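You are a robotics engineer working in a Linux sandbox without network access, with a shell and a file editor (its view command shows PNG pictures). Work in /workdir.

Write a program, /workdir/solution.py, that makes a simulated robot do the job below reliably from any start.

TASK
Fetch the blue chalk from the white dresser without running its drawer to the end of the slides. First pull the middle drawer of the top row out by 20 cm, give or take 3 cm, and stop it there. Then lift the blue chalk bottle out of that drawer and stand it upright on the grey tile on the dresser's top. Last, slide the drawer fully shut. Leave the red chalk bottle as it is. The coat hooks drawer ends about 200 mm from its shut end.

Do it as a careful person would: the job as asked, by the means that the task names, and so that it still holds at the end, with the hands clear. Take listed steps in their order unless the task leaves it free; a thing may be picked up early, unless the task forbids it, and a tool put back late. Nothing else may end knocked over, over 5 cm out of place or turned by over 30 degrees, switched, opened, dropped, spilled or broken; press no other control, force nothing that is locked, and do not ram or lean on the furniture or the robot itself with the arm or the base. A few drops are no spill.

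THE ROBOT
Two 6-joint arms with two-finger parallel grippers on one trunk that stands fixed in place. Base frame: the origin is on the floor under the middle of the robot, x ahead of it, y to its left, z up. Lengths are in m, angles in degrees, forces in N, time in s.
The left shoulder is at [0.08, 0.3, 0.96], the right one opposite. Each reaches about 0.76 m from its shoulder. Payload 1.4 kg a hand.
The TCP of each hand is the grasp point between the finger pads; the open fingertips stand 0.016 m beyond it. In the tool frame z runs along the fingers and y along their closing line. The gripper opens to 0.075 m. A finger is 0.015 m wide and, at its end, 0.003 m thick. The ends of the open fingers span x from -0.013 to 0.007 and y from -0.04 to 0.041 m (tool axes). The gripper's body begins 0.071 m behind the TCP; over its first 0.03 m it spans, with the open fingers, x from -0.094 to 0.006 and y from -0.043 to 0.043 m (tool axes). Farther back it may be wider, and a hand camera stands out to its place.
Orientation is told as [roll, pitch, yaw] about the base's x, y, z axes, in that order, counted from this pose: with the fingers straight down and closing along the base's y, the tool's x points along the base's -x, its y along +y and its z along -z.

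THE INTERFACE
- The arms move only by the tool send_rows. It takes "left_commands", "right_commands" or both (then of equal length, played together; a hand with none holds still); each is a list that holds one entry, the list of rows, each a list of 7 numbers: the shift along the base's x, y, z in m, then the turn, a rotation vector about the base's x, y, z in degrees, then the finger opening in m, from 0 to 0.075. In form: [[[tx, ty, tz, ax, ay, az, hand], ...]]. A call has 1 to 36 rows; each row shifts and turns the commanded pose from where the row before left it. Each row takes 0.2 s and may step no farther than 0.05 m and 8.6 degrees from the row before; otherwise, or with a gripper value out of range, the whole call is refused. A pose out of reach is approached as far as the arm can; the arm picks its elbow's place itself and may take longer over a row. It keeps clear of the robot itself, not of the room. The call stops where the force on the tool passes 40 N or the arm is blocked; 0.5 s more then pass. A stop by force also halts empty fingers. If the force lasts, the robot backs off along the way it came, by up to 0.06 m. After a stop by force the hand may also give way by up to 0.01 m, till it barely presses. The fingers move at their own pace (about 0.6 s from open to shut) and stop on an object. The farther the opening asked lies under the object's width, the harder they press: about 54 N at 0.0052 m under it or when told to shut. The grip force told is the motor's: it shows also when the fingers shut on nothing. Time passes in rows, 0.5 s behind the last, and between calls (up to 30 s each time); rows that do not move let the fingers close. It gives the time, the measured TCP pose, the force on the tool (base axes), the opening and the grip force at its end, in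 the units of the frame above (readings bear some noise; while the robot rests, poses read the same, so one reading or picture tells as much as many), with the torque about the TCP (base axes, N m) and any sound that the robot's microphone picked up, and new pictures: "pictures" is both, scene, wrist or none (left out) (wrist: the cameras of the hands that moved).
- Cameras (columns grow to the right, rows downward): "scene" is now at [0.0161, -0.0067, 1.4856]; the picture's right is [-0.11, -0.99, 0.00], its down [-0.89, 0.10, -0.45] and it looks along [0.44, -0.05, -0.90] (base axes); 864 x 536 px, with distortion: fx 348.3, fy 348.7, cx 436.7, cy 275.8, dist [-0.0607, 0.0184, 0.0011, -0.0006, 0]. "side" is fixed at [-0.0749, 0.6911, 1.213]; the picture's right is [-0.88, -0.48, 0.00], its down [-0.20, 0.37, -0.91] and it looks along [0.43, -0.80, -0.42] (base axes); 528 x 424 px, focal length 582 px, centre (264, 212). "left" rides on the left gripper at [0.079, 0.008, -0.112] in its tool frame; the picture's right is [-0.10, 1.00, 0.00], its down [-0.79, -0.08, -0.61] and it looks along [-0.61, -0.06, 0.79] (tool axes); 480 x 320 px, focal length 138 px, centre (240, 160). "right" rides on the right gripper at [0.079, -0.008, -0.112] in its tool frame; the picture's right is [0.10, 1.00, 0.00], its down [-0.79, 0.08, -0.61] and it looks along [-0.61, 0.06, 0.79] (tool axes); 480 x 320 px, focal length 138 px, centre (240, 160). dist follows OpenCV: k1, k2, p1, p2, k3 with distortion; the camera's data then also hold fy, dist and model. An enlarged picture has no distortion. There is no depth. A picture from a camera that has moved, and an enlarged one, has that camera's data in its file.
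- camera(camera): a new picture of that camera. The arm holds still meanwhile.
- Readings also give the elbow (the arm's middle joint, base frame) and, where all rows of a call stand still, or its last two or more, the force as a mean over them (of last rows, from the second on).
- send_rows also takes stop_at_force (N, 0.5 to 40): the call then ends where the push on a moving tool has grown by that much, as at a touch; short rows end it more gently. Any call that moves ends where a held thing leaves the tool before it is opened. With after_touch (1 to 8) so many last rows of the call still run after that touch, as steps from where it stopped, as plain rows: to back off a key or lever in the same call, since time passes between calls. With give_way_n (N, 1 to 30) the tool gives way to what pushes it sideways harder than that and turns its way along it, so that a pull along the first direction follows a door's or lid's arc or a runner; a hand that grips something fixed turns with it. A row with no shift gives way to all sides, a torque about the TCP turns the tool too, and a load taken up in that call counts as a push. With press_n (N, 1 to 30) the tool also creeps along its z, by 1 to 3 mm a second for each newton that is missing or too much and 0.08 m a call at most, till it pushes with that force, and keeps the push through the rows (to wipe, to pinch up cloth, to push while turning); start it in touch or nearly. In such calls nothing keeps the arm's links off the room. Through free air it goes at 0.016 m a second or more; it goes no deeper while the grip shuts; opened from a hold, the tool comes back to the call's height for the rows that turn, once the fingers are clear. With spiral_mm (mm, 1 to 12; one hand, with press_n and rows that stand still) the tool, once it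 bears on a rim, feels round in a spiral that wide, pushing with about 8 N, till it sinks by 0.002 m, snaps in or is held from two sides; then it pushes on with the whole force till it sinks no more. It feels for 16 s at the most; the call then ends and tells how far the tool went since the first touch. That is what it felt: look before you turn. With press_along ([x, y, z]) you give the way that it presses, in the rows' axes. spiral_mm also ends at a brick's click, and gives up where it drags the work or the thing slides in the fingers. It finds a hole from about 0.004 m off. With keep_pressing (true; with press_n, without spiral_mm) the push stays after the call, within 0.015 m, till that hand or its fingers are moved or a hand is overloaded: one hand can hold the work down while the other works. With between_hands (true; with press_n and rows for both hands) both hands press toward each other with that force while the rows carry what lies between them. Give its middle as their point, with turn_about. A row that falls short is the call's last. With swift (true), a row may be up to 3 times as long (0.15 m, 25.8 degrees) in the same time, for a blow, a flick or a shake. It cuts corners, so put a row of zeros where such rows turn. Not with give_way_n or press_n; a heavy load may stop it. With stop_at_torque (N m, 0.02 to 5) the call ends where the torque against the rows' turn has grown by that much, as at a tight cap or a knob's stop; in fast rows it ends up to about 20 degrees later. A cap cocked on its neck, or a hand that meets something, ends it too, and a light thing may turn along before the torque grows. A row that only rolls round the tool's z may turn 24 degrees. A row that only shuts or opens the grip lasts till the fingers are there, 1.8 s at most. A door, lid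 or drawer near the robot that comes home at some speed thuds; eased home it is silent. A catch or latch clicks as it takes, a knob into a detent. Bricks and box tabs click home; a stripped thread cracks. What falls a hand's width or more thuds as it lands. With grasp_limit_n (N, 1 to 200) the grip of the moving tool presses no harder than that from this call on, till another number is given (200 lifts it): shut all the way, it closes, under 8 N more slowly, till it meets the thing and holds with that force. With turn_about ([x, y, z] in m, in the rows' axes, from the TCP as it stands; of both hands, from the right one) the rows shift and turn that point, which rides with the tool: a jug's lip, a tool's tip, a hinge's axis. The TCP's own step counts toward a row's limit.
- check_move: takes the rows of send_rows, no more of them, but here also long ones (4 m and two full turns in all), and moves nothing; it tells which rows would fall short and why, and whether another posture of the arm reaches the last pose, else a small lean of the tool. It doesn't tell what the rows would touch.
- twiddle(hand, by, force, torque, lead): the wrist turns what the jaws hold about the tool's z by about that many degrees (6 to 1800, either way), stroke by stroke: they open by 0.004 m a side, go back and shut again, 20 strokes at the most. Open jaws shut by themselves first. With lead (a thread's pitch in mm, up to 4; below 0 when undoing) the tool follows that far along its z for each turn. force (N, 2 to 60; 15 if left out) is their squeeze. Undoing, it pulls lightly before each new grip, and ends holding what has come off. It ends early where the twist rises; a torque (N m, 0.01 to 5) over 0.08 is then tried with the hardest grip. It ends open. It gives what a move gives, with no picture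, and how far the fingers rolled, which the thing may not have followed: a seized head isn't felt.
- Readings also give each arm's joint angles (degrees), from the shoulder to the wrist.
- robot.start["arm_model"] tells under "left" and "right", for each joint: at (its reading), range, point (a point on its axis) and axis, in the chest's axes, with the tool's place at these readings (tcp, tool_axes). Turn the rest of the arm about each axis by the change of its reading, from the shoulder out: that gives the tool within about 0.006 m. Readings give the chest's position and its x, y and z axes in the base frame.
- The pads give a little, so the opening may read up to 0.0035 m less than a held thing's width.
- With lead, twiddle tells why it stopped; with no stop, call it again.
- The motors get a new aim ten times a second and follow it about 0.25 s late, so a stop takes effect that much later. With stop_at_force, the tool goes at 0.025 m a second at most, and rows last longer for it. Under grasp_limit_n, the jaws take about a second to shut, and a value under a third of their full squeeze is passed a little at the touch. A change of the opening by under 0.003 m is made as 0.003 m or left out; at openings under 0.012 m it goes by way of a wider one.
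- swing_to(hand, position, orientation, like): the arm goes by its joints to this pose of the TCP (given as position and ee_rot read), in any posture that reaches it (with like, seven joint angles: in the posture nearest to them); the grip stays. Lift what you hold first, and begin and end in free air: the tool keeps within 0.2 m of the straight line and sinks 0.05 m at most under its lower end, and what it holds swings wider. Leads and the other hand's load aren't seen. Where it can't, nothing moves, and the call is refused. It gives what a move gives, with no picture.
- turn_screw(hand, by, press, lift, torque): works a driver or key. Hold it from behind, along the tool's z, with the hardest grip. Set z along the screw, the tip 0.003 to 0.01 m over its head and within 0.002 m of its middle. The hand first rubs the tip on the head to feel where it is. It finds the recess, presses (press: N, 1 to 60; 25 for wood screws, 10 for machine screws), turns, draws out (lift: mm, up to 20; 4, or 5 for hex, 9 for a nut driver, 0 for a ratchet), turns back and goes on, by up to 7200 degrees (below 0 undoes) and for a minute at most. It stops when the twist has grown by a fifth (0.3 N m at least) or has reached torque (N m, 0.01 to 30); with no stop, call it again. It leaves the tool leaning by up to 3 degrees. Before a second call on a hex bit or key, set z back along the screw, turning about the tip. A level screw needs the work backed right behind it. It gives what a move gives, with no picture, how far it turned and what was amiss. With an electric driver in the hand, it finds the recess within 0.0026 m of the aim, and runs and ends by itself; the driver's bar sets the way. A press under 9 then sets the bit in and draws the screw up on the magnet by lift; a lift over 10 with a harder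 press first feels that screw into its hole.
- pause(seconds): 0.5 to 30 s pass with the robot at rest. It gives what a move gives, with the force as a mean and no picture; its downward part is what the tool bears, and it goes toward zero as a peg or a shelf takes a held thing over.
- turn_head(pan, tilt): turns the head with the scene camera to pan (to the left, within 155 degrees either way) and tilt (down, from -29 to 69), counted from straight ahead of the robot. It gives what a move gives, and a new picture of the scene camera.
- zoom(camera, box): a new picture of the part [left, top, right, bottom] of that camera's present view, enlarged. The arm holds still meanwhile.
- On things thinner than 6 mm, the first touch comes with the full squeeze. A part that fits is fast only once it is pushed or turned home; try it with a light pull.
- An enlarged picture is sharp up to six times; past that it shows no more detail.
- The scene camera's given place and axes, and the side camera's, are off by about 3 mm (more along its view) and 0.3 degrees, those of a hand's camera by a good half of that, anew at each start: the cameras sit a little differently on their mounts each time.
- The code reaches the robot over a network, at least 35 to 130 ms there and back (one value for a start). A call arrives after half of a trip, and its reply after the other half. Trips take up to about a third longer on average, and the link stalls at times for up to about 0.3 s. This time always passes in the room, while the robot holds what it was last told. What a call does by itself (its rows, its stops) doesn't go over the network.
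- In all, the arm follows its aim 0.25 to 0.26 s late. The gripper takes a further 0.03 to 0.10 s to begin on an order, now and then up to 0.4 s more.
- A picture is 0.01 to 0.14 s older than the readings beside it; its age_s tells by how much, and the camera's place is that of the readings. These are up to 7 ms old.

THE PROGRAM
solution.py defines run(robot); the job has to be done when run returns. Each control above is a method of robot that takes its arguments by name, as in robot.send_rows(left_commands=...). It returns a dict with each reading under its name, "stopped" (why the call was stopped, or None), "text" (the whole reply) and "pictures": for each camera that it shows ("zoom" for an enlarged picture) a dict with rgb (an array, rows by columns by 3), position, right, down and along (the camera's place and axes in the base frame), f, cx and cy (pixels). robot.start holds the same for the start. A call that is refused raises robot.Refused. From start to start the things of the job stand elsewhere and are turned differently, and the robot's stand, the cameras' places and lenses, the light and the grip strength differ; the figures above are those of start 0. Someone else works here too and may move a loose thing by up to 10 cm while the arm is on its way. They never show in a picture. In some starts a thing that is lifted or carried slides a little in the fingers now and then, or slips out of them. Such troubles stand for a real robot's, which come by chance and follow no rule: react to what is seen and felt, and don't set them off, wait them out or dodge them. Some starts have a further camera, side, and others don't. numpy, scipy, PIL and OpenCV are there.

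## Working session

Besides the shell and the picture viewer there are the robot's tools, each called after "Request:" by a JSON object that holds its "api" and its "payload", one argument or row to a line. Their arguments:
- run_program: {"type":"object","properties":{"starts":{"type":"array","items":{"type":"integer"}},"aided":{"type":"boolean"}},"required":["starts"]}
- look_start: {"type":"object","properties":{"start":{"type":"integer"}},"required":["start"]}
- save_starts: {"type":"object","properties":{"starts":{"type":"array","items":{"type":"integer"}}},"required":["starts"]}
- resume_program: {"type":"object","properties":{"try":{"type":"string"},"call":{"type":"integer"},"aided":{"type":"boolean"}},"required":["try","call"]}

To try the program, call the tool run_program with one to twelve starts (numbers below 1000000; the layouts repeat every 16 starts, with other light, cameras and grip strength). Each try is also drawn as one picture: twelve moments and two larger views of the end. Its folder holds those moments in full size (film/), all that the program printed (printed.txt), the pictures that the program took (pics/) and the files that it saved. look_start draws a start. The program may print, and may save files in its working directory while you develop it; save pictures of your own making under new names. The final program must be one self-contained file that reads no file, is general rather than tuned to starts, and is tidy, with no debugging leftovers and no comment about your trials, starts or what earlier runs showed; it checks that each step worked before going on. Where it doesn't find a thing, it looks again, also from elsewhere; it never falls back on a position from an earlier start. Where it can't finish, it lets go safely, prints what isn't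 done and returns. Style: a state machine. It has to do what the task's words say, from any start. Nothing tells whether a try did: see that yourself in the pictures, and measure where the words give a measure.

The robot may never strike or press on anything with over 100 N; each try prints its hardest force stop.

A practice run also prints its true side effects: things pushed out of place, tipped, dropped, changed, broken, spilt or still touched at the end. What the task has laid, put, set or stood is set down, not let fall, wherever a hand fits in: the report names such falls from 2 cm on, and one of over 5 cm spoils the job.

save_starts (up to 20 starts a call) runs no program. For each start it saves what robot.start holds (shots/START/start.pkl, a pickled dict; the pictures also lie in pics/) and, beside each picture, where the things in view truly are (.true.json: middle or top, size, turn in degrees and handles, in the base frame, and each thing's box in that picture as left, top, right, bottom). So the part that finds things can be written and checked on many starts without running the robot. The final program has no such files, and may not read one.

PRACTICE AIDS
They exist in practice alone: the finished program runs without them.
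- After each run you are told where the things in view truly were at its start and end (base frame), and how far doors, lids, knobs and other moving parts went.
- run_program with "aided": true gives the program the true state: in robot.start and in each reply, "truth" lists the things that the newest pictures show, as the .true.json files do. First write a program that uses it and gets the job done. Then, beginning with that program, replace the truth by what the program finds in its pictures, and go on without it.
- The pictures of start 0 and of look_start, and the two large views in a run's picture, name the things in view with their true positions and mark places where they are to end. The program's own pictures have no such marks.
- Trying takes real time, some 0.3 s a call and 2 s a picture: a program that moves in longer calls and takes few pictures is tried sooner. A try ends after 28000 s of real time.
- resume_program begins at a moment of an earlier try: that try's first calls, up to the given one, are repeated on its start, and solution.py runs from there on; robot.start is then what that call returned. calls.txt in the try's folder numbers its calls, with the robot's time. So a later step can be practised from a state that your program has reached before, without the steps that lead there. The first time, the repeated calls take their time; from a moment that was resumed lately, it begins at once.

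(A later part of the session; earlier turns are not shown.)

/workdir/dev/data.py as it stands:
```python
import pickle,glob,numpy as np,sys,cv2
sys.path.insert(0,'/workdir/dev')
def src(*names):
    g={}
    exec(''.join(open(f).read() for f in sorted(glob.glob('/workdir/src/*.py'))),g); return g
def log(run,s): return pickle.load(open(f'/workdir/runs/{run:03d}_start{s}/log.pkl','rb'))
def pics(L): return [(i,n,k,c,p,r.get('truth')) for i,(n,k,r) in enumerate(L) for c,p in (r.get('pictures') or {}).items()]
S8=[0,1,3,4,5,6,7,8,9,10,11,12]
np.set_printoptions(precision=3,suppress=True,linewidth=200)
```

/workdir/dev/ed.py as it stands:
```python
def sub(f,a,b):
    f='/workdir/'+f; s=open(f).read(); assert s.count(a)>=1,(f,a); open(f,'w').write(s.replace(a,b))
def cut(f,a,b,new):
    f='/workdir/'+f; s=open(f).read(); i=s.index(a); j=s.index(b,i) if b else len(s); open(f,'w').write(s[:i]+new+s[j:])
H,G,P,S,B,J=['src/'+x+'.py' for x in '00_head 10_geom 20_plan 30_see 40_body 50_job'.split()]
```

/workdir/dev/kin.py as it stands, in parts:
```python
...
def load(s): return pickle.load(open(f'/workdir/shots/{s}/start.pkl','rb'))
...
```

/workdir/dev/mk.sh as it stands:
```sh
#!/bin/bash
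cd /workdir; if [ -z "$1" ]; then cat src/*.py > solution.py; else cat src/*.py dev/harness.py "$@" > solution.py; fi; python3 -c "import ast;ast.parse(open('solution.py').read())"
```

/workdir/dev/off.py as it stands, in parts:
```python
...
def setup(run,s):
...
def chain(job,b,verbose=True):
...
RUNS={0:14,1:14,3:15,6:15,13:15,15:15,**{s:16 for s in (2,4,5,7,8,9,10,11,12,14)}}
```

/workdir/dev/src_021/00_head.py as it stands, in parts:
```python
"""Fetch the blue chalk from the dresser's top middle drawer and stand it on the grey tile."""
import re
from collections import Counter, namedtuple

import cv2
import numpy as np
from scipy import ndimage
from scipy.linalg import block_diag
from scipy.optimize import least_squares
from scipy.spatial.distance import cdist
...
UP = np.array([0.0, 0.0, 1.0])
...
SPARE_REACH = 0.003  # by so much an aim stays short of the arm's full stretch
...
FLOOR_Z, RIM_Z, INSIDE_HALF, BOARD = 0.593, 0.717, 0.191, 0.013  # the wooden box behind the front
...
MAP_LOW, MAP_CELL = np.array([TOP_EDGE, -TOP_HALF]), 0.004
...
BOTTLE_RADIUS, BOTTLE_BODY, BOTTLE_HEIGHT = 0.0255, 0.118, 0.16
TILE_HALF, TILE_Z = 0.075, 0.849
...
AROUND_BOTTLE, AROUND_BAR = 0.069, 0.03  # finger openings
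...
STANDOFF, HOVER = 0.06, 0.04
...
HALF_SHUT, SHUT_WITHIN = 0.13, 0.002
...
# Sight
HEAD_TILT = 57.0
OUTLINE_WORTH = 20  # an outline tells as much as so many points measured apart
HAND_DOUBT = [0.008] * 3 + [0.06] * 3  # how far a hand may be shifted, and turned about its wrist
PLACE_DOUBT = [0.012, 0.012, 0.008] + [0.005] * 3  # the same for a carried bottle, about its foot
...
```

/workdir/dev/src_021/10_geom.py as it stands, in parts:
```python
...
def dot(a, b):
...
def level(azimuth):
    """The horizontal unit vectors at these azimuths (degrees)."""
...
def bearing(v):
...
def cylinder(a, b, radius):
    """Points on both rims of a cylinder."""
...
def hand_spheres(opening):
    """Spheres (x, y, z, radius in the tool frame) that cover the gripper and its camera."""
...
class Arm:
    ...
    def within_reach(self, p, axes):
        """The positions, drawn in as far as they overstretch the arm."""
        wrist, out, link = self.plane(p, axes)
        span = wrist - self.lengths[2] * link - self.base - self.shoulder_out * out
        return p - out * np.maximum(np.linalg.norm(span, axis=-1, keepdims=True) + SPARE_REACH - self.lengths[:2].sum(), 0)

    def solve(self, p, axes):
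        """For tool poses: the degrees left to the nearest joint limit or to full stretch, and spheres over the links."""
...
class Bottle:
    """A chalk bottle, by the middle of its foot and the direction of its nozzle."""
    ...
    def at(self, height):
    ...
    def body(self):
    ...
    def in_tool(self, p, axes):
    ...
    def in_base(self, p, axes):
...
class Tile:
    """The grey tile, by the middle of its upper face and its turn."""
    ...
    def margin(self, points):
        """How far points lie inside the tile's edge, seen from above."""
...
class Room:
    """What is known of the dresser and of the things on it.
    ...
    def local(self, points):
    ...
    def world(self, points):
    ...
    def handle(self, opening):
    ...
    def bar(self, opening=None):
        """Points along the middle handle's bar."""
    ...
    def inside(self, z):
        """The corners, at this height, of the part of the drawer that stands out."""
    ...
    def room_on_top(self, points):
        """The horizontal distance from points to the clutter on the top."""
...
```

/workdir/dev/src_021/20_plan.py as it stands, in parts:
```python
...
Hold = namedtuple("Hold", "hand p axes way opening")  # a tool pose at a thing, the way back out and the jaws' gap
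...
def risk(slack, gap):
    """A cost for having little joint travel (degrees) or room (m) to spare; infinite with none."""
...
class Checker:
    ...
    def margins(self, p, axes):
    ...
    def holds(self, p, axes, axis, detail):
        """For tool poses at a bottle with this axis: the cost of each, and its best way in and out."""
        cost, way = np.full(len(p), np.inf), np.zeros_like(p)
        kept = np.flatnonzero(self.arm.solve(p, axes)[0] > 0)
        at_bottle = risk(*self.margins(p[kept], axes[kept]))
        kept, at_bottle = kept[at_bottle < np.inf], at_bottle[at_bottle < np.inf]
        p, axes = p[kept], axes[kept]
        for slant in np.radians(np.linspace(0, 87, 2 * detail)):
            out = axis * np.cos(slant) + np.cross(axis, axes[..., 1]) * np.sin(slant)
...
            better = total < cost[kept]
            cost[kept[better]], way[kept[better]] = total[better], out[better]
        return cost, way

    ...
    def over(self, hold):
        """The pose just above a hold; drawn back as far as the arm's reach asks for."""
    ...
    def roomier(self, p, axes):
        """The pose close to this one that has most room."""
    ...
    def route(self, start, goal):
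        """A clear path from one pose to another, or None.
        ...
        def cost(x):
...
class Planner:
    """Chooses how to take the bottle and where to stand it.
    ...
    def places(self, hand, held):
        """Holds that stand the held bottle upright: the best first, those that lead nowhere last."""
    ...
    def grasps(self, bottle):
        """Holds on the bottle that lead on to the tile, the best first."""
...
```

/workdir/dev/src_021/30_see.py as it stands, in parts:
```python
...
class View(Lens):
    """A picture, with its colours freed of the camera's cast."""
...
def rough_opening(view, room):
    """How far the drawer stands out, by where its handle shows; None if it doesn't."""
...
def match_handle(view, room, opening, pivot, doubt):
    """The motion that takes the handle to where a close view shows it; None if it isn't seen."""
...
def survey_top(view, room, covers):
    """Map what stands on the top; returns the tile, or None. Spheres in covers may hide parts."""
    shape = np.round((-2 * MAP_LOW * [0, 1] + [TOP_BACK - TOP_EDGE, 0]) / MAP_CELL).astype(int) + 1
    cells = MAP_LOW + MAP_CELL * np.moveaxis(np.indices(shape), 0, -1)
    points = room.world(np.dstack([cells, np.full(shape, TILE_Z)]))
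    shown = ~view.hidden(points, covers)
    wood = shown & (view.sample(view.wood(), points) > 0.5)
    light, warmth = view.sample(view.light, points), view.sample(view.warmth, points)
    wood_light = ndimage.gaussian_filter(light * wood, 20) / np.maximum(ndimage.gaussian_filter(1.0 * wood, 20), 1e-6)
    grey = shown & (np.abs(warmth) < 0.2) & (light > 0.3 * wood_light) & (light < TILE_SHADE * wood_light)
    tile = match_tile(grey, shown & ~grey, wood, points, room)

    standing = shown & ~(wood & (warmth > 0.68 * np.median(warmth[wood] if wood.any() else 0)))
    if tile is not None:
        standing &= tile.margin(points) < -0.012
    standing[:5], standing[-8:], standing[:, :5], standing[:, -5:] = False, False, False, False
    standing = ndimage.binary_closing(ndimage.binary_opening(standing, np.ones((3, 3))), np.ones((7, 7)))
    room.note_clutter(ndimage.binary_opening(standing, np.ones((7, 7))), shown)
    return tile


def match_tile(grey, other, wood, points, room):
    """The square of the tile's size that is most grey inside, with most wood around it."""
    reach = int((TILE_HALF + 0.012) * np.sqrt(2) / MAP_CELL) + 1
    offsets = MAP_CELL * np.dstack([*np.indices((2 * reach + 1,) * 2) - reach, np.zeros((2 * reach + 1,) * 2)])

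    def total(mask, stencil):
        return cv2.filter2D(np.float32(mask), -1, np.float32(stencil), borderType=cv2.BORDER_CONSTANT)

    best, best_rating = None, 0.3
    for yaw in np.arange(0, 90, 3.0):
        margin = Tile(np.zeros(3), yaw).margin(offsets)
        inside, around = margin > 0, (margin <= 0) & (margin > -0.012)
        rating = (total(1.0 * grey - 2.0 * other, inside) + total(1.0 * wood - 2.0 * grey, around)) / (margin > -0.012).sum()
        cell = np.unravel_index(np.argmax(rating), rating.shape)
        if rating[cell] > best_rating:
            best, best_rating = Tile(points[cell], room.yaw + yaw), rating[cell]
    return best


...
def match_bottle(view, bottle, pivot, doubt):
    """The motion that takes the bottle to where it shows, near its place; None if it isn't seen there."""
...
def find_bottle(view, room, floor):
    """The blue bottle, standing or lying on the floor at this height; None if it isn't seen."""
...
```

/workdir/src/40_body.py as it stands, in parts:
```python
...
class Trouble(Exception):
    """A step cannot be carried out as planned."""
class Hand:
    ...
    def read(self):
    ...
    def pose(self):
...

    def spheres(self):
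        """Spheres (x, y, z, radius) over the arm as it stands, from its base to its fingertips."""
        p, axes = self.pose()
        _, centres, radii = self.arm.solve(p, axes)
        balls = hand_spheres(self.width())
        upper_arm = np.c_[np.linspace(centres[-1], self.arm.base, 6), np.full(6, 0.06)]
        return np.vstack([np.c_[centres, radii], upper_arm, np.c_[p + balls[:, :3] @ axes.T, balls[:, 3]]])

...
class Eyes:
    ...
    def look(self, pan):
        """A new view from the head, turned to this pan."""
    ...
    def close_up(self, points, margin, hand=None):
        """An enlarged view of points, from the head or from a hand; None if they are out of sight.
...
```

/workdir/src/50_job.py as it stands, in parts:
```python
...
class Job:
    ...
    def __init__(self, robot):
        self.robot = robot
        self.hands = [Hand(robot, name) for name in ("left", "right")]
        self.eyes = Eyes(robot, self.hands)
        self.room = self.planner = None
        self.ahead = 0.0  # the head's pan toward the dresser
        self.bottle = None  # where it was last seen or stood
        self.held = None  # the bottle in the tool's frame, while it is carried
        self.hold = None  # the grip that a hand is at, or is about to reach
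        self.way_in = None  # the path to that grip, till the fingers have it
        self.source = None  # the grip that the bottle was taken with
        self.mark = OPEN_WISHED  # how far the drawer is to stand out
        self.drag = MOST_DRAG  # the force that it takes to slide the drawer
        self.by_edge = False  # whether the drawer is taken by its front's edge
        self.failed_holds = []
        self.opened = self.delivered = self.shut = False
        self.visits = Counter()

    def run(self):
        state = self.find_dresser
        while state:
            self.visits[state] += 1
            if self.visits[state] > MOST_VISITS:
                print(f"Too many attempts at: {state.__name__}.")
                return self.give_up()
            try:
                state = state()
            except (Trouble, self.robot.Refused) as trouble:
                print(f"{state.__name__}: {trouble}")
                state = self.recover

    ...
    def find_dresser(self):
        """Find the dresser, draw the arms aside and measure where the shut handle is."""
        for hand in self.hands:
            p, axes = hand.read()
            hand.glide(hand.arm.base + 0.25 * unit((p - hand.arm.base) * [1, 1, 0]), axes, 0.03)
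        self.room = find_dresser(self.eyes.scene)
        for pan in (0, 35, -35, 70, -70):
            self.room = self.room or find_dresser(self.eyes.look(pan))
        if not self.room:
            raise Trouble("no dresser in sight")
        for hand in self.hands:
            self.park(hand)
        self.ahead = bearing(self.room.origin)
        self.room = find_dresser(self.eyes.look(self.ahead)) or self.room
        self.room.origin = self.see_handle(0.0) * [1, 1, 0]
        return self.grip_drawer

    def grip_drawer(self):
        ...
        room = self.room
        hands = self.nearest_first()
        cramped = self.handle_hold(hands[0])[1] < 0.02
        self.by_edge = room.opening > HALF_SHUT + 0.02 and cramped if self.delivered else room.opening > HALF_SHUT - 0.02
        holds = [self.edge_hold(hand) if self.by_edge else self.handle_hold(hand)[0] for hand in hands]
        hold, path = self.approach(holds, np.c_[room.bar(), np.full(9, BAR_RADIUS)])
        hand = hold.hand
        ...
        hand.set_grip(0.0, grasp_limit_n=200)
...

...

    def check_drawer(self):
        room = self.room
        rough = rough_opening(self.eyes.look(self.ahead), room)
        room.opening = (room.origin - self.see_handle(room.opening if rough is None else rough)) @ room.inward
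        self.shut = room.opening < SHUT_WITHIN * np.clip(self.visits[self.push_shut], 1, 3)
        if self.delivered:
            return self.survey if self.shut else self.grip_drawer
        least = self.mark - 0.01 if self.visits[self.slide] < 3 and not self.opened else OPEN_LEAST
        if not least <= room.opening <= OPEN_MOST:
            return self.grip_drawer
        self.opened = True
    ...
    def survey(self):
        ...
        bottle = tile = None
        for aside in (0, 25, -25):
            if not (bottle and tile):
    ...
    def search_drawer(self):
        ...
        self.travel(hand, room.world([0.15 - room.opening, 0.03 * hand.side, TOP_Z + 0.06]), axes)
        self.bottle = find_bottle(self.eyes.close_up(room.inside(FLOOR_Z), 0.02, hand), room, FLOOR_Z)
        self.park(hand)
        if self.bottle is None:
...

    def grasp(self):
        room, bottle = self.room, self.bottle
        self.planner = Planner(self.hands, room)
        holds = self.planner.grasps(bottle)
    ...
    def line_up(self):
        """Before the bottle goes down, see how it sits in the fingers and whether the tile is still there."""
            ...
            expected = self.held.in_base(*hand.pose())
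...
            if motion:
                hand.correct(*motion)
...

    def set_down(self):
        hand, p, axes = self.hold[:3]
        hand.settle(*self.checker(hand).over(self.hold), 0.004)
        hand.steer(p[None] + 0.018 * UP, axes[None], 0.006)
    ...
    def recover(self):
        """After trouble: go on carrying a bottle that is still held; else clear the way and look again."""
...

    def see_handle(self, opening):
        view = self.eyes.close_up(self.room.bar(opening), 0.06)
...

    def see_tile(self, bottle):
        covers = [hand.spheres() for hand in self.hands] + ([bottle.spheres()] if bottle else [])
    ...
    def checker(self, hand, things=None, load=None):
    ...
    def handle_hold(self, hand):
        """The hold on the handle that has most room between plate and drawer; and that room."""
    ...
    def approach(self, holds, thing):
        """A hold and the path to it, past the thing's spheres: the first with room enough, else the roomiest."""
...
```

View /workdir/dev/a.png

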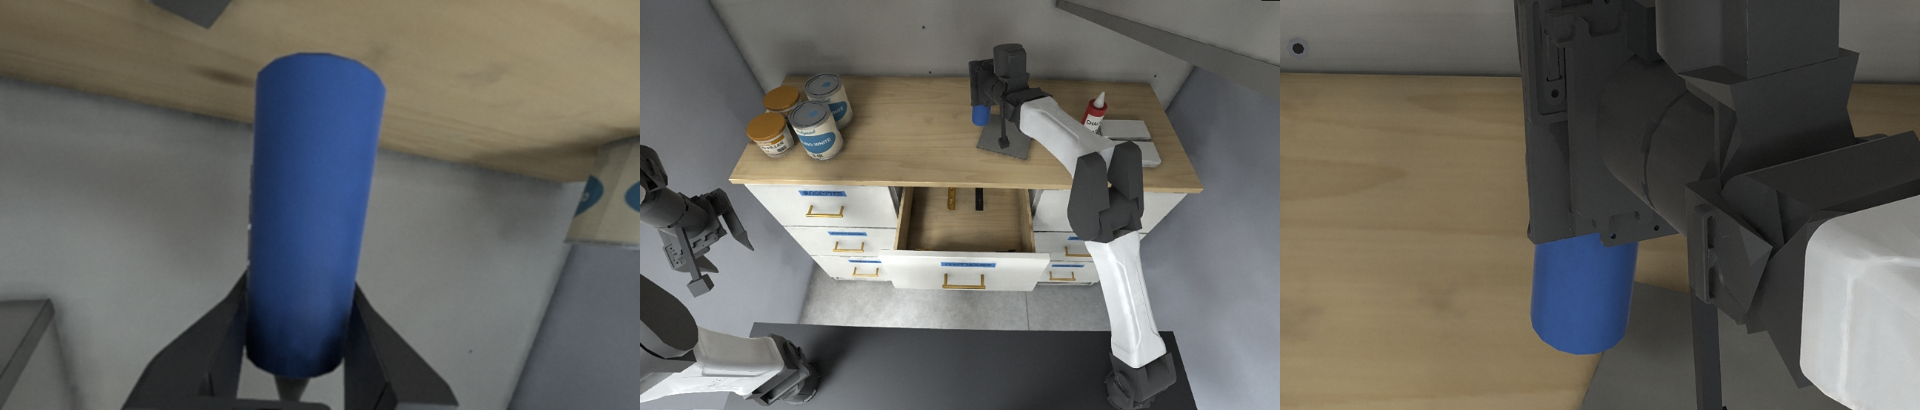

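```bash
cd /workdir && python3 - <<'E'
import sys; sys.path.insert(0,'dev')
from ed import *
sub(S,"    tile = match_tile(grey, shown & ~grey, wood, points, room)\n","""    moved = room.tile and np.sum(wood & (room.tile.margin(points) > 0.01)) * MAP_CELL ** 2 > 0.001
    tile = match_tile(grey, shown & ~grey, wood, points, room, -np.inf if moved else 0.3)
""")
sub(S,'''    """Map what stands on the top; returns the tile, or None. Spheres in covers may hide parts."""
''','''    """Map what stands on the top; returns the tile, or None. Spheres in covers may hide parts.

    Where wood shows in place of a tile that was seen before, even a glimpse of it elsewhere counts.
    """
''')
sub(S,'''def match_tile(grey, other, wood, points, room):
    """The square of the tile's size that is most grey inside, with most wood around it."""''','''def match_tile(grey, other, wood, points, room, least):
    """The square of the tile's size that is most grey inside, with most wood around it; None if it rates below least."""''')
sub(S,"best, best_rating = None, 0.3\n","best, best_rating = None, least\n")
E
cd dev; cat > q10.py <<'E'
from off import *
from multiprocessing import Pool
def one(a):
    run,s=a; job=setup(run,s); L=log(run,s); txt=open(f'/workdir/runs/{run:03d}_start{s}/log.txt').read(); t0=job.room.tile; out=[]; rng=np.random.default_rng(s)
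    for m in re.finditer(r'STATE line_up.*?\[(\d+)\] camera.*?END line_up.*?held B\[(.*?)\]\[(.*?)\] hold H (\w+)',txt,re.S):
        i=int(m[1]); last=[r for n,_,r in L[:i] if n=='send_rows'][-1]
        for h in job.hands: h.reading=last
        h=job.hands[m[4]=='right']; b=Bottle(*[np.array(m[k].split(),float) for k in(2,3)]).in_base(*h.pose())
        job.eyes.scene=View(L[i][2]['pictures']['scene']); res=[]
        for d in (0,.03,.06,.1):
            job.room.tile=Tile(t0.middle+d*level(rng.uniform(0,360)),bearing(t0.sides[0])); t=job.see_tile(b)
            res.append('-' if t is None else f'{np.linalg.norm(t.middle-t0.middle)*1000:.0f}')
        out.append(f'{run}:{s} '+','.join(res))
    return ' | '.join(out)
A=[tuple(int(x) for x in re.findall(r'\d+',f.split('/')[-2])) for r in(16,18,19,20,21,22) for f in sorted(glob.glob(f'/workdir/runs/{r:03d}_start*/log.pkl'))]
print(' | '.join(Pool(4).map(one,A)))
E
OMP_NUM_THREADS=1 python3 q10.py
```

```text
16:10 0,0,0,0 | 16:11 -,-,0,0 | 16:12 6,6,6,6 | 16:14 0,0,0,0 | 16:2 0,0,0,0 | 16:4 0,0,0,0 | 16:5 0,0,0,0 | 16:5 0,0,0,0 | 16:7 0,0,0,0 | 16:8 0,0,0,0 | 16:8 0,0,0,0 | 16:9 0,0,0,0 | 16:9 4,4,4,4 | 18:16 0,0,0,0 | 18:17 0,0,0,0 | 18:17 4,4,4,4 | 18:19 0,0,0,0 | 18:19 0,0,0,0 | 18:22 4,4,4,4 | 18:23 4,4,4,4 | 18:24 0,0,0,0 | 18:24 0,0,0,0 | 18:25 -,-,4,4 | 18:25 4,4,4,4 | 18:26 4,4,4,4 | 18:29 0,0,0,0 | 18:31 -,-,82,- | 18:31 4,4,4,4 | 18:36 4,4,4,4 | 18:46 0,0,0,0 | 19:25 -,-,4,4 | 19:25 4,4,4,4 | 19:35 0,0,0,0 | 19:35 0,0,0,0 | 19:38 6,6,6,6 | 19:39 4,4,4,4 | 19:45 0,0,0,0 | 19:55 0,0,0,0 | 20:33 0,0,0,0 | 20:33 0,0,0,0 | 20:41 -,-,4,- | 20:41 0,0,0,0 |  | 20:48 0,0,0,0 | 20:54 0,0,0,0 | 20:61 0,0,0,0 | 21:40 4,4,4,4 | 21:42 0,0,0,0 | 21:58 4,4,4,4 | 21:71 4,4,4,4 | 21:74 4,4,4,4 | 22:0 0,0,0,0 | 22:12 4,4,4,4 |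 22:5 0,0,0,0 | 22:5 -,0,0,-
```

```bash
cd /workdir && python3 - <<'E'
import sys; sys.path.insert(0,'dev')
from ed import *
cut(J,'    def see_handle(self, opening):','    def see_tile(','''    def see_handle(self):
        """The middle of the drawer's handle, from a close view of the head's camera."""
        room = self.room
        for aside in GLANCES:
            rough = rough_opening(self.eyes.look(self.ahead + aside), room)
            opening = room.opening if rough is None else rough
            view, middle = self.eyes.close_up(room.bar(opening), 0.06), room.handle(opening)
            motion = view and match_handle(view, room, opening, middle, [0.03, 0.03] + [1e-4] * 4)
            if motion:
                return motion[0] + motion[1] @ middle
        raise Trouble("the handle is not in sight")

''')
sub(J,"self.see_handle(0.0) * [1, 1, 0]","self.see_handle() * [1, 1, 0]")
sub(J,'''        rough = rough_opening(self.eyes.look(self.ahead), room)
        room.opening = (room.origin - self.see_handle(room.opening if rough is None else rough)) @ room.inward
''','''        room.opening = (room.origin - self.see_handle()) @ room.inward
''')
sub(J,"for aside in (0, 25, -25):","for aside in GLANCES:")
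sub(H,"HEAD_TILT = 57.0\n","HEAD_TILT = 57.0\nGLANCES = (0, 25, -25)  # the head's pans, from facing the dresser, that are tried in turn\n")
E
cd dev; cat > q11.py <<'E'
from gaps import *
rows=[]
for s,run in sorted(RUNS.items()):
    job=setup(run,s); r=job.room; b=r.local(job.bottle.foot); t=r.local(r.tile.middle)
    print(s,r.origin[:2].round(2),round(r.yaw),'bottle',(b[:2]+[r.opening,0]).round(3),'tile',t[:2].round(2))
E
python3 q11.py
```

```text
0 [0.47 0.05] 0 bottle [0.156 0.042] tile [ 0.13 -0.11]
1 [0.56 0.05] 0 bottle [0.173 0.044] tile [ 0.17 -0.08]
2 [ 0.51 -0.  ] 0 bottle [0.12  0.034] tile [0.15 0.04]
3 [0.46 0.05] 0 bottle [ 0.177 -0.042] tile [ 0.33 -0.06]
4 [0.51 0.05] 0 bottle [ 0.125 -0.041] tile [0.18 0.2 ]
5 [0.51 0.01] 0 bottle [ 0.122 -0.055] tile [ 0.2  -0.12]
6 [ 0.46 -0.05] 0 bottle [0.117 0.   ] tile [0.27 0.07]
7 [ 0.56 -0.05] 0 bottle [ 0.11  -0.031] tile [0.11 0.09]
8 [ 0.51 -0.01] 0 bottle [0.197 0.006] tile [0.11 0.05]
9 [0.52 0.  ] 0 bottle [0.215 0.038] tile [0.25 0.02]
10 [0.44 0.36] 45 bottle [ 0.244 -0.068] tile [ 0.27 -0.04]
11 [ 0.56 -0.06] 0 bottle [ 0.188 -0.015] tile [0.1  0.18]
12 [0.56 0.05] 0 bottle [0.175 0.023] tile [0.09 0.17]
13 [ 0.46 -0.05] 0 bottle [0.108 0.035] tile [ 0.15 -0.  ]
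14 [ 0.56 -0.05] 0 bottle [0.121 0.006] tile [ 0.19 -0.03]
15 [ 0.47 -0.  ] 0 bottle [ 0.195 -0.008] tile [ 0.28 -0.01]
```

```bash
cd /workdir/dev && cat > q12.py <<'E'
from off import *
from multiprocessing import Pool
import copy
base=setup(16,2)
def one(seed):
    rng=np.random.default_rng(seed); job=base; old=job.room
    r=Room([rng.choice([.467,.517,.567]),rng.choice([-.05,0,.05]),0],0.); r.opening=.211; r.clutter,r.free=old.clutter,old.free
    bd,bs=rng.uniform(.108,.245),rng.uniform(-.07,.07)
    while True:
        td,ts=rng.uniform(.09,.33),rng.uniform(-.12,.2); m=r.world([td,ts,TILE_Z])
        if m[0]<.79 and r.room_on_top(m[None])[0]>.1: break
    r.tile=Tile(m,rng.uniform(0,90)); j=copy.copy(job); j.room=r; j.failed_holds=[]
    b=Bottle(r.world([bd-r.opening,bs,FLOOR_Z]),UP); pl=Planner(j.hands,r); gaps=[]
    for h in j.hands: h.grip=AROUND_BOTTLE
    res='LOOP'
    for k in range(4):
        j.bottle=b; holds=pl.grasps(b)
        try: hold,path=j.approach(holds,b.spheres())
        except Trouble: res='NOWAY' if holds else 'NOGRASP'; break
        held=b.in_tool(hold.p,hold.axes); c=j.checker(hold.hand,load=held.spheres()); c.balls=np.vstack([hand_spheres(.051),held.spheres()])
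        st=c.roomier(hold.p+.008*UP,hold.axes); out=None
        for q in pl.places(hold.hand,held)[:12]:
            out=c.route(st,c.over(q))
            if out: break
        if not out: res='NOCARRY'; break
        gaps+=[path.gap.min(),out.gap.min()]; b=Bottle(held.in_base(q.p,q.axes).foot,UP)
        if r.tile.margin(b.foot)>BOTTLE_RADIUS and b.foot[2]>.84: res='ok'; break
    return res,k+1,min(gaps,default=0),r.origin[:2].round(2),round(bd,3),round(bs,2),round(td,2),round(ts,2)
R=Pool(4).map(one,range(120))
print(Counter((r[0],r[1]) for r in R))
for r in R:
    if r[0]!='ok' or r[2]<.003: print(r[0],r[1],f'{r[2]*1000:.0f}mm',*r[3:])
E
time OMP_NUM_THREADS=1 python3 q12.py
```

```text
Counter({('ok', 1): 69, ('ok', 2): 49, ('ok', 3): 2})
ok 1 2mm [0.52 0.  ] 0.235 -0.03 0.1 -0.02
ok 1 1mm [ 0.52 -0.05] 0.108 -0.04 0.14 0.2
ok 1 3mm [0.52 0.  ] 0.114 -0.07 0.14 0.12
ok 3 2mm [0.57 0.05] 0.109 -0.04 0.12 0.11
ok 3 3mm [0.57 0.05] 0.111 -0.06 0.14 0.08
ok 2 3mm [ 0.57 -0.05] 0.114 0.02 0.16 -0.01
ok 1 2mm [0.52 0.05] 0.114 -0.05 0.2 0.19
real	3m15.014s
user	6m16.087s
sys	0m4.662s
```

```bash
cd /workdir && dev/mk.sh && python3 - <<'E'
import ast,re,collections
s=open('solution.py').read(); t=ast.parse(s)
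names=collections.Counter(re.findall(r'[A-Za-z_]\w*',s))
defs=set()
for n in ast.walk(t):
    if isinstance(n,(ast.FunctionDef,ast.ClassDef)): defs.add(n.name)
    if isinstance(n,ast.Name) and isinstance(n.ctx,ast.Store): defs.add(n.id)
    if isinstance(n,ast.Attribute) and isinstance(n.ctx,ast.Store): defs.add(n.attr)
    if isinstance(n,ast.alias): defs.add(n.asname or n.name)
print('once:',[d for d in defs if names[d]<2])
for f in ast.walk(t):
    if isinstance(f,ast.FunctionDef):
        st={n.id for n in ast.walk(f) if isinstance(n,ast.Name) and isinstance(n.ctx,ast.Store)}|{a.arg for a in f.args.args}
        ld={n.id for n in ast.walk(f) if isinstance(n,ast.Name) and isinstance(n.ctx,ast.Load)}
        u=st-ld-{'_','self'}
        if u: print('unused in',f.name,u)
print(len(s.splitlines()),'lines; longest',max(map(len,s.splitlines())), 'over120:',sum(len(l)>120 for l in s.splitlines()))
print([l.strip()[:60] for l in s.splitlines() if re.search(r'truth|open\(|pickle|debug|start \d|trial|layout',l)])
E
awk 'length>120{print FILENAME":"FNR": "$0}' src/*.py
```

```text
once: []
1523 lines; longest 136 over120: 17
['trial = x + np.pad(step.reshape(-1, 4), ((1, 1), (0, 0))) / ', 'then = cost(trial)', 'x, now, damping = trial, then, damping / 3']
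src/10_geom.py:127:         return p - out * np.maximum(np.linalg.norm(span, axis=-1, keepdims=True) + SPARE_REACH - self.lengths[:2].sum(), 0)
src/10_geom.py:130:         """For tool poses: the degrees left to the nearest joint limit or to full stretch, and spheres over the links."""
src/10_geom.py:140:         yaw, roll = (np.arccos(np.clip(cosine, -1, 1)) for cosine in (dot(axes[..., 2], across), -dot(axes[..., 0], motor)))
src/10_geom.py:149:         centres += [wrist + 0.088 * motor + 0.022 * (c * link + s * across) for c, s, _ in level(np.arange(-90, 91, 45.0))]
src/20_plan.py:78:             on_way = [risk(*self.margins(p + out * STANDOFF * share, axes)) for share in np.linspace(1, 0, detail, False)]
src/20_plan.py:79:             total = np.maximum(at_bottle, np.max(on_way, axis=0)) + 0.2 * on_way[0] + 0.05 * (1 + dot(out, axes[..., 2]))
src/20_plan.py:194:         on_tile = np.vstack([tile.middle + np.outer(offsets, level(bearing(hand.arm.base - tile.middle))) for hand in hands])
src/20_plan.py:246:             found += [(cost[i], Hold(hand, p[i], axes[i], way[i], AROUND_BOTTLE)) for i in np.flatnonzero(cost < np.inf)]
src/30_see.py:72:         labels, count = ndimage.label(ndimage.binary_opening(blueness > np.maximum(-0.4 * self.warmth, 0.13), np.ones((3, 3))))
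src/30_see.py:132:     found = cv2.findContours(ndimage.binary_dilation(mask).astype(np.uint8), cv2.RETR_EXTERNAL, cv2.CHAIN_APPROX_NONE)[0]
src/30_see.py:215:     """The square of the tile's size that is most grey inside, with most wood around it; None if it rates below least."""
src/30_see.py:226:         rating = (total(1.0 * grey - 2.0 * other, inside) + total(1.0 * wood - 2.0 * grey, around)) / (margin > -0.012).sum()
src/30_see.py:302:     guesses += [Bottle(middle + axis * (((flat - middle) @ axis).max() - BOTTLE_BODY - 0.005), axis) for axis in (length, -length)]
src/30_see.py:310:         nozzle = np.vstack([cylinder(*bottle.at(np.array([0.126, 0.134])), 0.007), cylinder(*bottle.at(np.array([0.14, 0.15])), 0.002)])
src/40_body.py:98:         """Lead the tool along poses, aiming off by as much as it now hangs off its aim; ease off if it meets something."""
src/40_body.py:162:         reply = self.robot.camera(camera="scene") if pan == self.pan else self.robot.turn_head(pan=float(pan), tilt=HEAD_TILT)
src/50_job.py:63:         self.by_edge = room.opening > HALF_SHUT + 0.02 and cramped if self.delivered else room.opening > HALF_SHUT - 0.02
```

```bash
cd /workdir && python3 - <<'E'
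import sys; sys.path.insert(0,'dev')
from ed import *
sub(G,"""        span = wrist - self.lengths[2] * link - self.base - self.shoulder_out * out
        return p - out * np.maximum(np.linalg.norm(span, axis=-1, keepdims=True) + SPARE_REACH - self.lengths[:2].sum(), 0)
""","""        span = wrist - self.lengths[2] * link - self.base - self.shoulder_out * out
        excess = np.linalg.norm(span, axis=-1, keepdims=True) + SPARE_REACH - self.lengths[:2].sum()
        return p - out * np.maximum(excess, 0)
""")
sub(G,'"""For tool poses: the degrees left to the nearest joint limit or to full stretch, and spheres over the links."""','"""For tool poses: the degrees left to a joint limit or to full stretch, and spheres over the links."""')
sub(G,"        yaw, roll = (np.arccos(np.clip(cosine, -1, 1)) for cosine in (dot(axes[..., 2], across), -dot(axes[..., 0], motor)))\n","        yaw, roll = np.arccos(np.clip([dot(axes[..., 2], across), -dot(axes[..., 0], motor)], -1, 1))\n")
sub(G,"        centres += [wrist + 0.088 * motor + 0.022 * (c * link + s * across) for c, s, _ in level(np.arange(-90, 91, 45.0))]\n","        rim = 0.022 * level(np.arange(-90, 91, 45.0))\n        centres += [wrist + 0.088 * motor + ahead * link + aside * across for ahead, aside, _ in rim]\n")
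sub(P,"""        p, axes = p[kept], axes[kept]
        for slant""","""        p, axes, distances = p[kept], axes[kept], np.linspace(STANDOFF, 0, detail, endpoint=False)
        for slant""")
sub(P,"on_way = [risk(*self.margins(p + out * STANDOFF * share, axes)) for share in np.linspace(1, 0, detail, False)]","on_way = [risk(*self.margins(p + out * distance, axes)) for distance in distances]")
sub(P,"total = np.maximum(at_bottle, np.max(on_way, axis=0)) + 0.2","total = np.max([at_bottle, *on_way], axis=0) + 0.2")
sub(P,"        on_tile = np.vstack([tile.middle + np.outer(offsets, level(bearing(hand.arm.base - tile.middle))) for hand in hands])\n","        toward = [level(bearing(hand.arm.base - tile.middle)) for hand in hands]\n        on_tile = np.vstack([tile.middle + np.outer(offsets, direction) for direction in toward])\n")
sub(P,"            found += [(cost[i], Hold(hand, p[i], axes[i], way[i], AROUND_BOTTLE)) for i in np.flatnonzero(cost < np.inf)]\n","            usable = np.flatnonzero(cost < np.inf)\n            found += [(cost[i], Hold(hand, p[i], axes[i], way[i], AROUND_BOTTLE)) for i in usable]\n")
sub(P,"trial = x + np.pad","moved = x + np.pad"); sub(P,"cost(trial)","cost(moved)"); sub(P,"x, now, damping = trial, then","x, now, damping = moved, then")
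sub(S,"        labels, count = ndimage.label(ndimage.binary_opening(blueness > np.maximum(-0.4 * self.warmth, 0.13), np.ones((3, 3))))\n","        bluish = blueness > np.maximum(-0.4 * self.warmth, 0.13)\n        labels, count = ndimage.label(ndimage.binary_opening(bluish, np.ones((3, 3))))\n")
sub(S,"    found = cv2.findContours(ndimage.binary_dilation(mask).astype(np.uint8), cv2.RETR_EXTERNAL, cv2.CHAIN_APPROX_NONE)[0]\n","    grown = ndimage.binary_dilation(mask).astype(np.uint8)\n    found = cv2.findContours(grown, cv2.RETR_EXTERNAL, cv2.CHAIN_APPROX_NONE)[0]\n")
sub(S,'"""The square of the tile\'s size that is most grey inside, with most wood around it; None if it rates below least."""','"""The tile-sized square that is most grey inside and most wood around; None if it rates below least."""')
sub(S,"        rating = (total(1.0 * grey - 2.0 * other, inside) + total(1.0 * wood - 2.0 * grey, around)) / (margin > -0.012).sum()\n","        rating = total(1.0 * grey - 2.0 * other, inside) + total(1.0 * wood - 2.0 * grey, around)\n        rating /= np.sum(inside | around)\n")
sub(S,"    guesses += [Bottle(middle + axis * (((flat - middle) @ axis).max() - BOTTLE_BODY - 0.005), axis) for axis in (length, -length)]\n","    for axis in (length, -length):\n        guesses.append(Bottle(middle + axis * (((flat - middle) @ axis).max() - BOTTLE_BODY - 0.005), axis))\n")
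sub(S,"        nozzle = np.vstack([cylinder(*bottle.at(np.array([0.126, 0.134])), 0.007), cylinder(*bottle.at(np.array([0.14, 0.15])), 0.002)])\n","        nozzle = bottle.nozzle()\n")
sub(G,"    def spheres(self):\n        rim = self.at(0.01)","    def nozzle(self):\n        collar, tip = self.at(np.array([[0.126, 0.134], [0.14, 0.15]]))\n        return np.vstack([cylinder(*collar, 0.007), cylinder(*tip, 0.002)])\n\n    def spheres(self):\n        rim = self.at(0.01)")
sub(B,'"""Lead the tool along poses, aiming off by as much as it now hangs off its aim; ease off if it meets something."""','"""Lead the tool along poses, aiming off by as much as it hangs off its aim; ease off if it is held back."""')
sub(B,'''        reply = self.robot.camera(camera="scene") if pan == self.pan else self.robot.turn_head(pan=float(pan), tilt=HEAD_TILT)
''','''        if pan == self.pan:
            reply = self.robot.camera(camera="scene")
        else:
            reply = self.robot.turn_head(pan=float(pan), tilt=HEAD_TILT)
''')
sub(J,'''        cramped = self.handle_hold(hands[0])[1] < 0.02
        self.by_edge = room.opening > HALF_SHUT + 0.02 and cramped if self.delivered else room.opening > HALF_SHUT - 0.02
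''','''        if self.delivered:
            self.by_edge = room.opening > HALF_SHUT + 0.02 and self.handle_hold(hands[0])[1] < 0.02
        else:
            self.by_edge = room.opening > HALF_SHUT - 0.02
''')
sub(J,'''            motion = match_bottle(self.eyes.close_up(expected.body(), 0.035), expected, expected.foot, PLACE_DOUBT)
''','''            view = self.eyes.close_up(expected.body(), 0.035)
            motion = view and match_bottle(view, expected, expected.foot, PLACE_DOUBT)
''')
sub(J,'''        self.bottle = find_bottle(self.eyes.close_up(room.inside(FLOOR_Z), 0.02, hand), room, FLOOR_Z)
''','''        view = self.eyes.close_up(room.inside(FLOOR_Z), 0.02, hand)
        self.bottle = view and find_bottle(view, room, FLOOR_Z)
''')
sub(J,"except (Trouble, self.robot.Refused) as trouble:","except self.setbacks as trouble:")
sub(J,"        self.robot = robot\n        self.hands =","        self.setbacks = (Trouble, robot.Refused, ValueError)  # the last comes from a fit that has no solution\n        self.hands =")
sub(J,"    def check_drawer(self):\n","    def check_drawer(self):\n        \"\"\"Measure how far the drawer stands out, and take it again if that is wrong.\"\"\"\n")
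sub(J,"    def grasp(self):\n","    def grasp(self):\n        \"\"\"Take the bottle; if no grip reaches it, first pull the drawer a little farther, within its range.\"\"\"\n")
sub(J,"    def set_down(self):\n","    def set_down(self):\n        \"\"\"Lower the bottle till it bears, let go and back out.\"\"\"\n")
sub(H,'''"""Fetch the blue chalk from the dresser's top middle drawer and stand it on the grey tile."""''','''"""Fetch the blue chalk from the dresser's top middle drawer and stand it on the grey tile.

The state machine (class Job) runs:
    find_dresser -> grip_drawer -> slide -> leave_drawer -> check_drawer        the drawer is 20 cm out
    -> survey -> grasp -> carry -> line_up -> set_down -> survey                the bottle is on the tile
    -> grip_drawer -> push_shut -> leave_drawer -> check_drawer -> survey       the drawer is shut
    -> finish
check_drawer and survey measure the result and repeat what didn't work; any trouble leads to recover.
"""''')
E
grep -n "self.robot" src/50_job.py; dev/mk.sh; awk 'length>120{print FILENAME":"FNR}' src/*.py; cd dev; OMP_NUM_THREADS=1 python3 - <<'E'
from off import *
for run,s in((21,42),(20,61)):
    job=setup(run,s); print(job.room.tile.middle,chain(job,job.bottle)); L=log(run,s)
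    F=pickle.load(open(f'/workdir/runs/{run:03d}_start{s}/fits.pkl','rb')); i,_,_,_,bs=[f for f in F if f[1]=='find_bottle'][0]
    print(find_bottle(View(L[i][2]['pictures']['zoom']),job.room,FLOOR_Z).foot,bs[1][0])
E
```

```text
[0.644 0.533 0.849] ['l [0.497 0.343 0.665] az0 t55 way75 (24°,4mm) -> [0.644 0.533 0.849] (47°,60mm)', 'off 0']
[0.497 0.343 0.593] [0.497 0.343 0.593]
[ 0.621 -0.044  0.849] ['l [ 0.36  -0.01   0.705] az-52 t-5 way0 (26°,7mm) -> [ 0.404 -0.015  0.593] (24°,15mm)', 'r [ 0.404 -0.015  0.692] az82 t50 way37 (50°,21mm) -> [ 0.621 -0.044  0.849] (32°,96mm)', 'off 0']
[ 0.36  -0.01   0.593] [ 0.36  -0.01   0.593]
```

```bash
cd /workdir && dev/mk.sh && rm -rf dev/src_023 && cp -r src dev/src_023 && md5sum solution.py
```

```text
55aef6af67859463d2a0e2439a3b5bbe  solution.py
```

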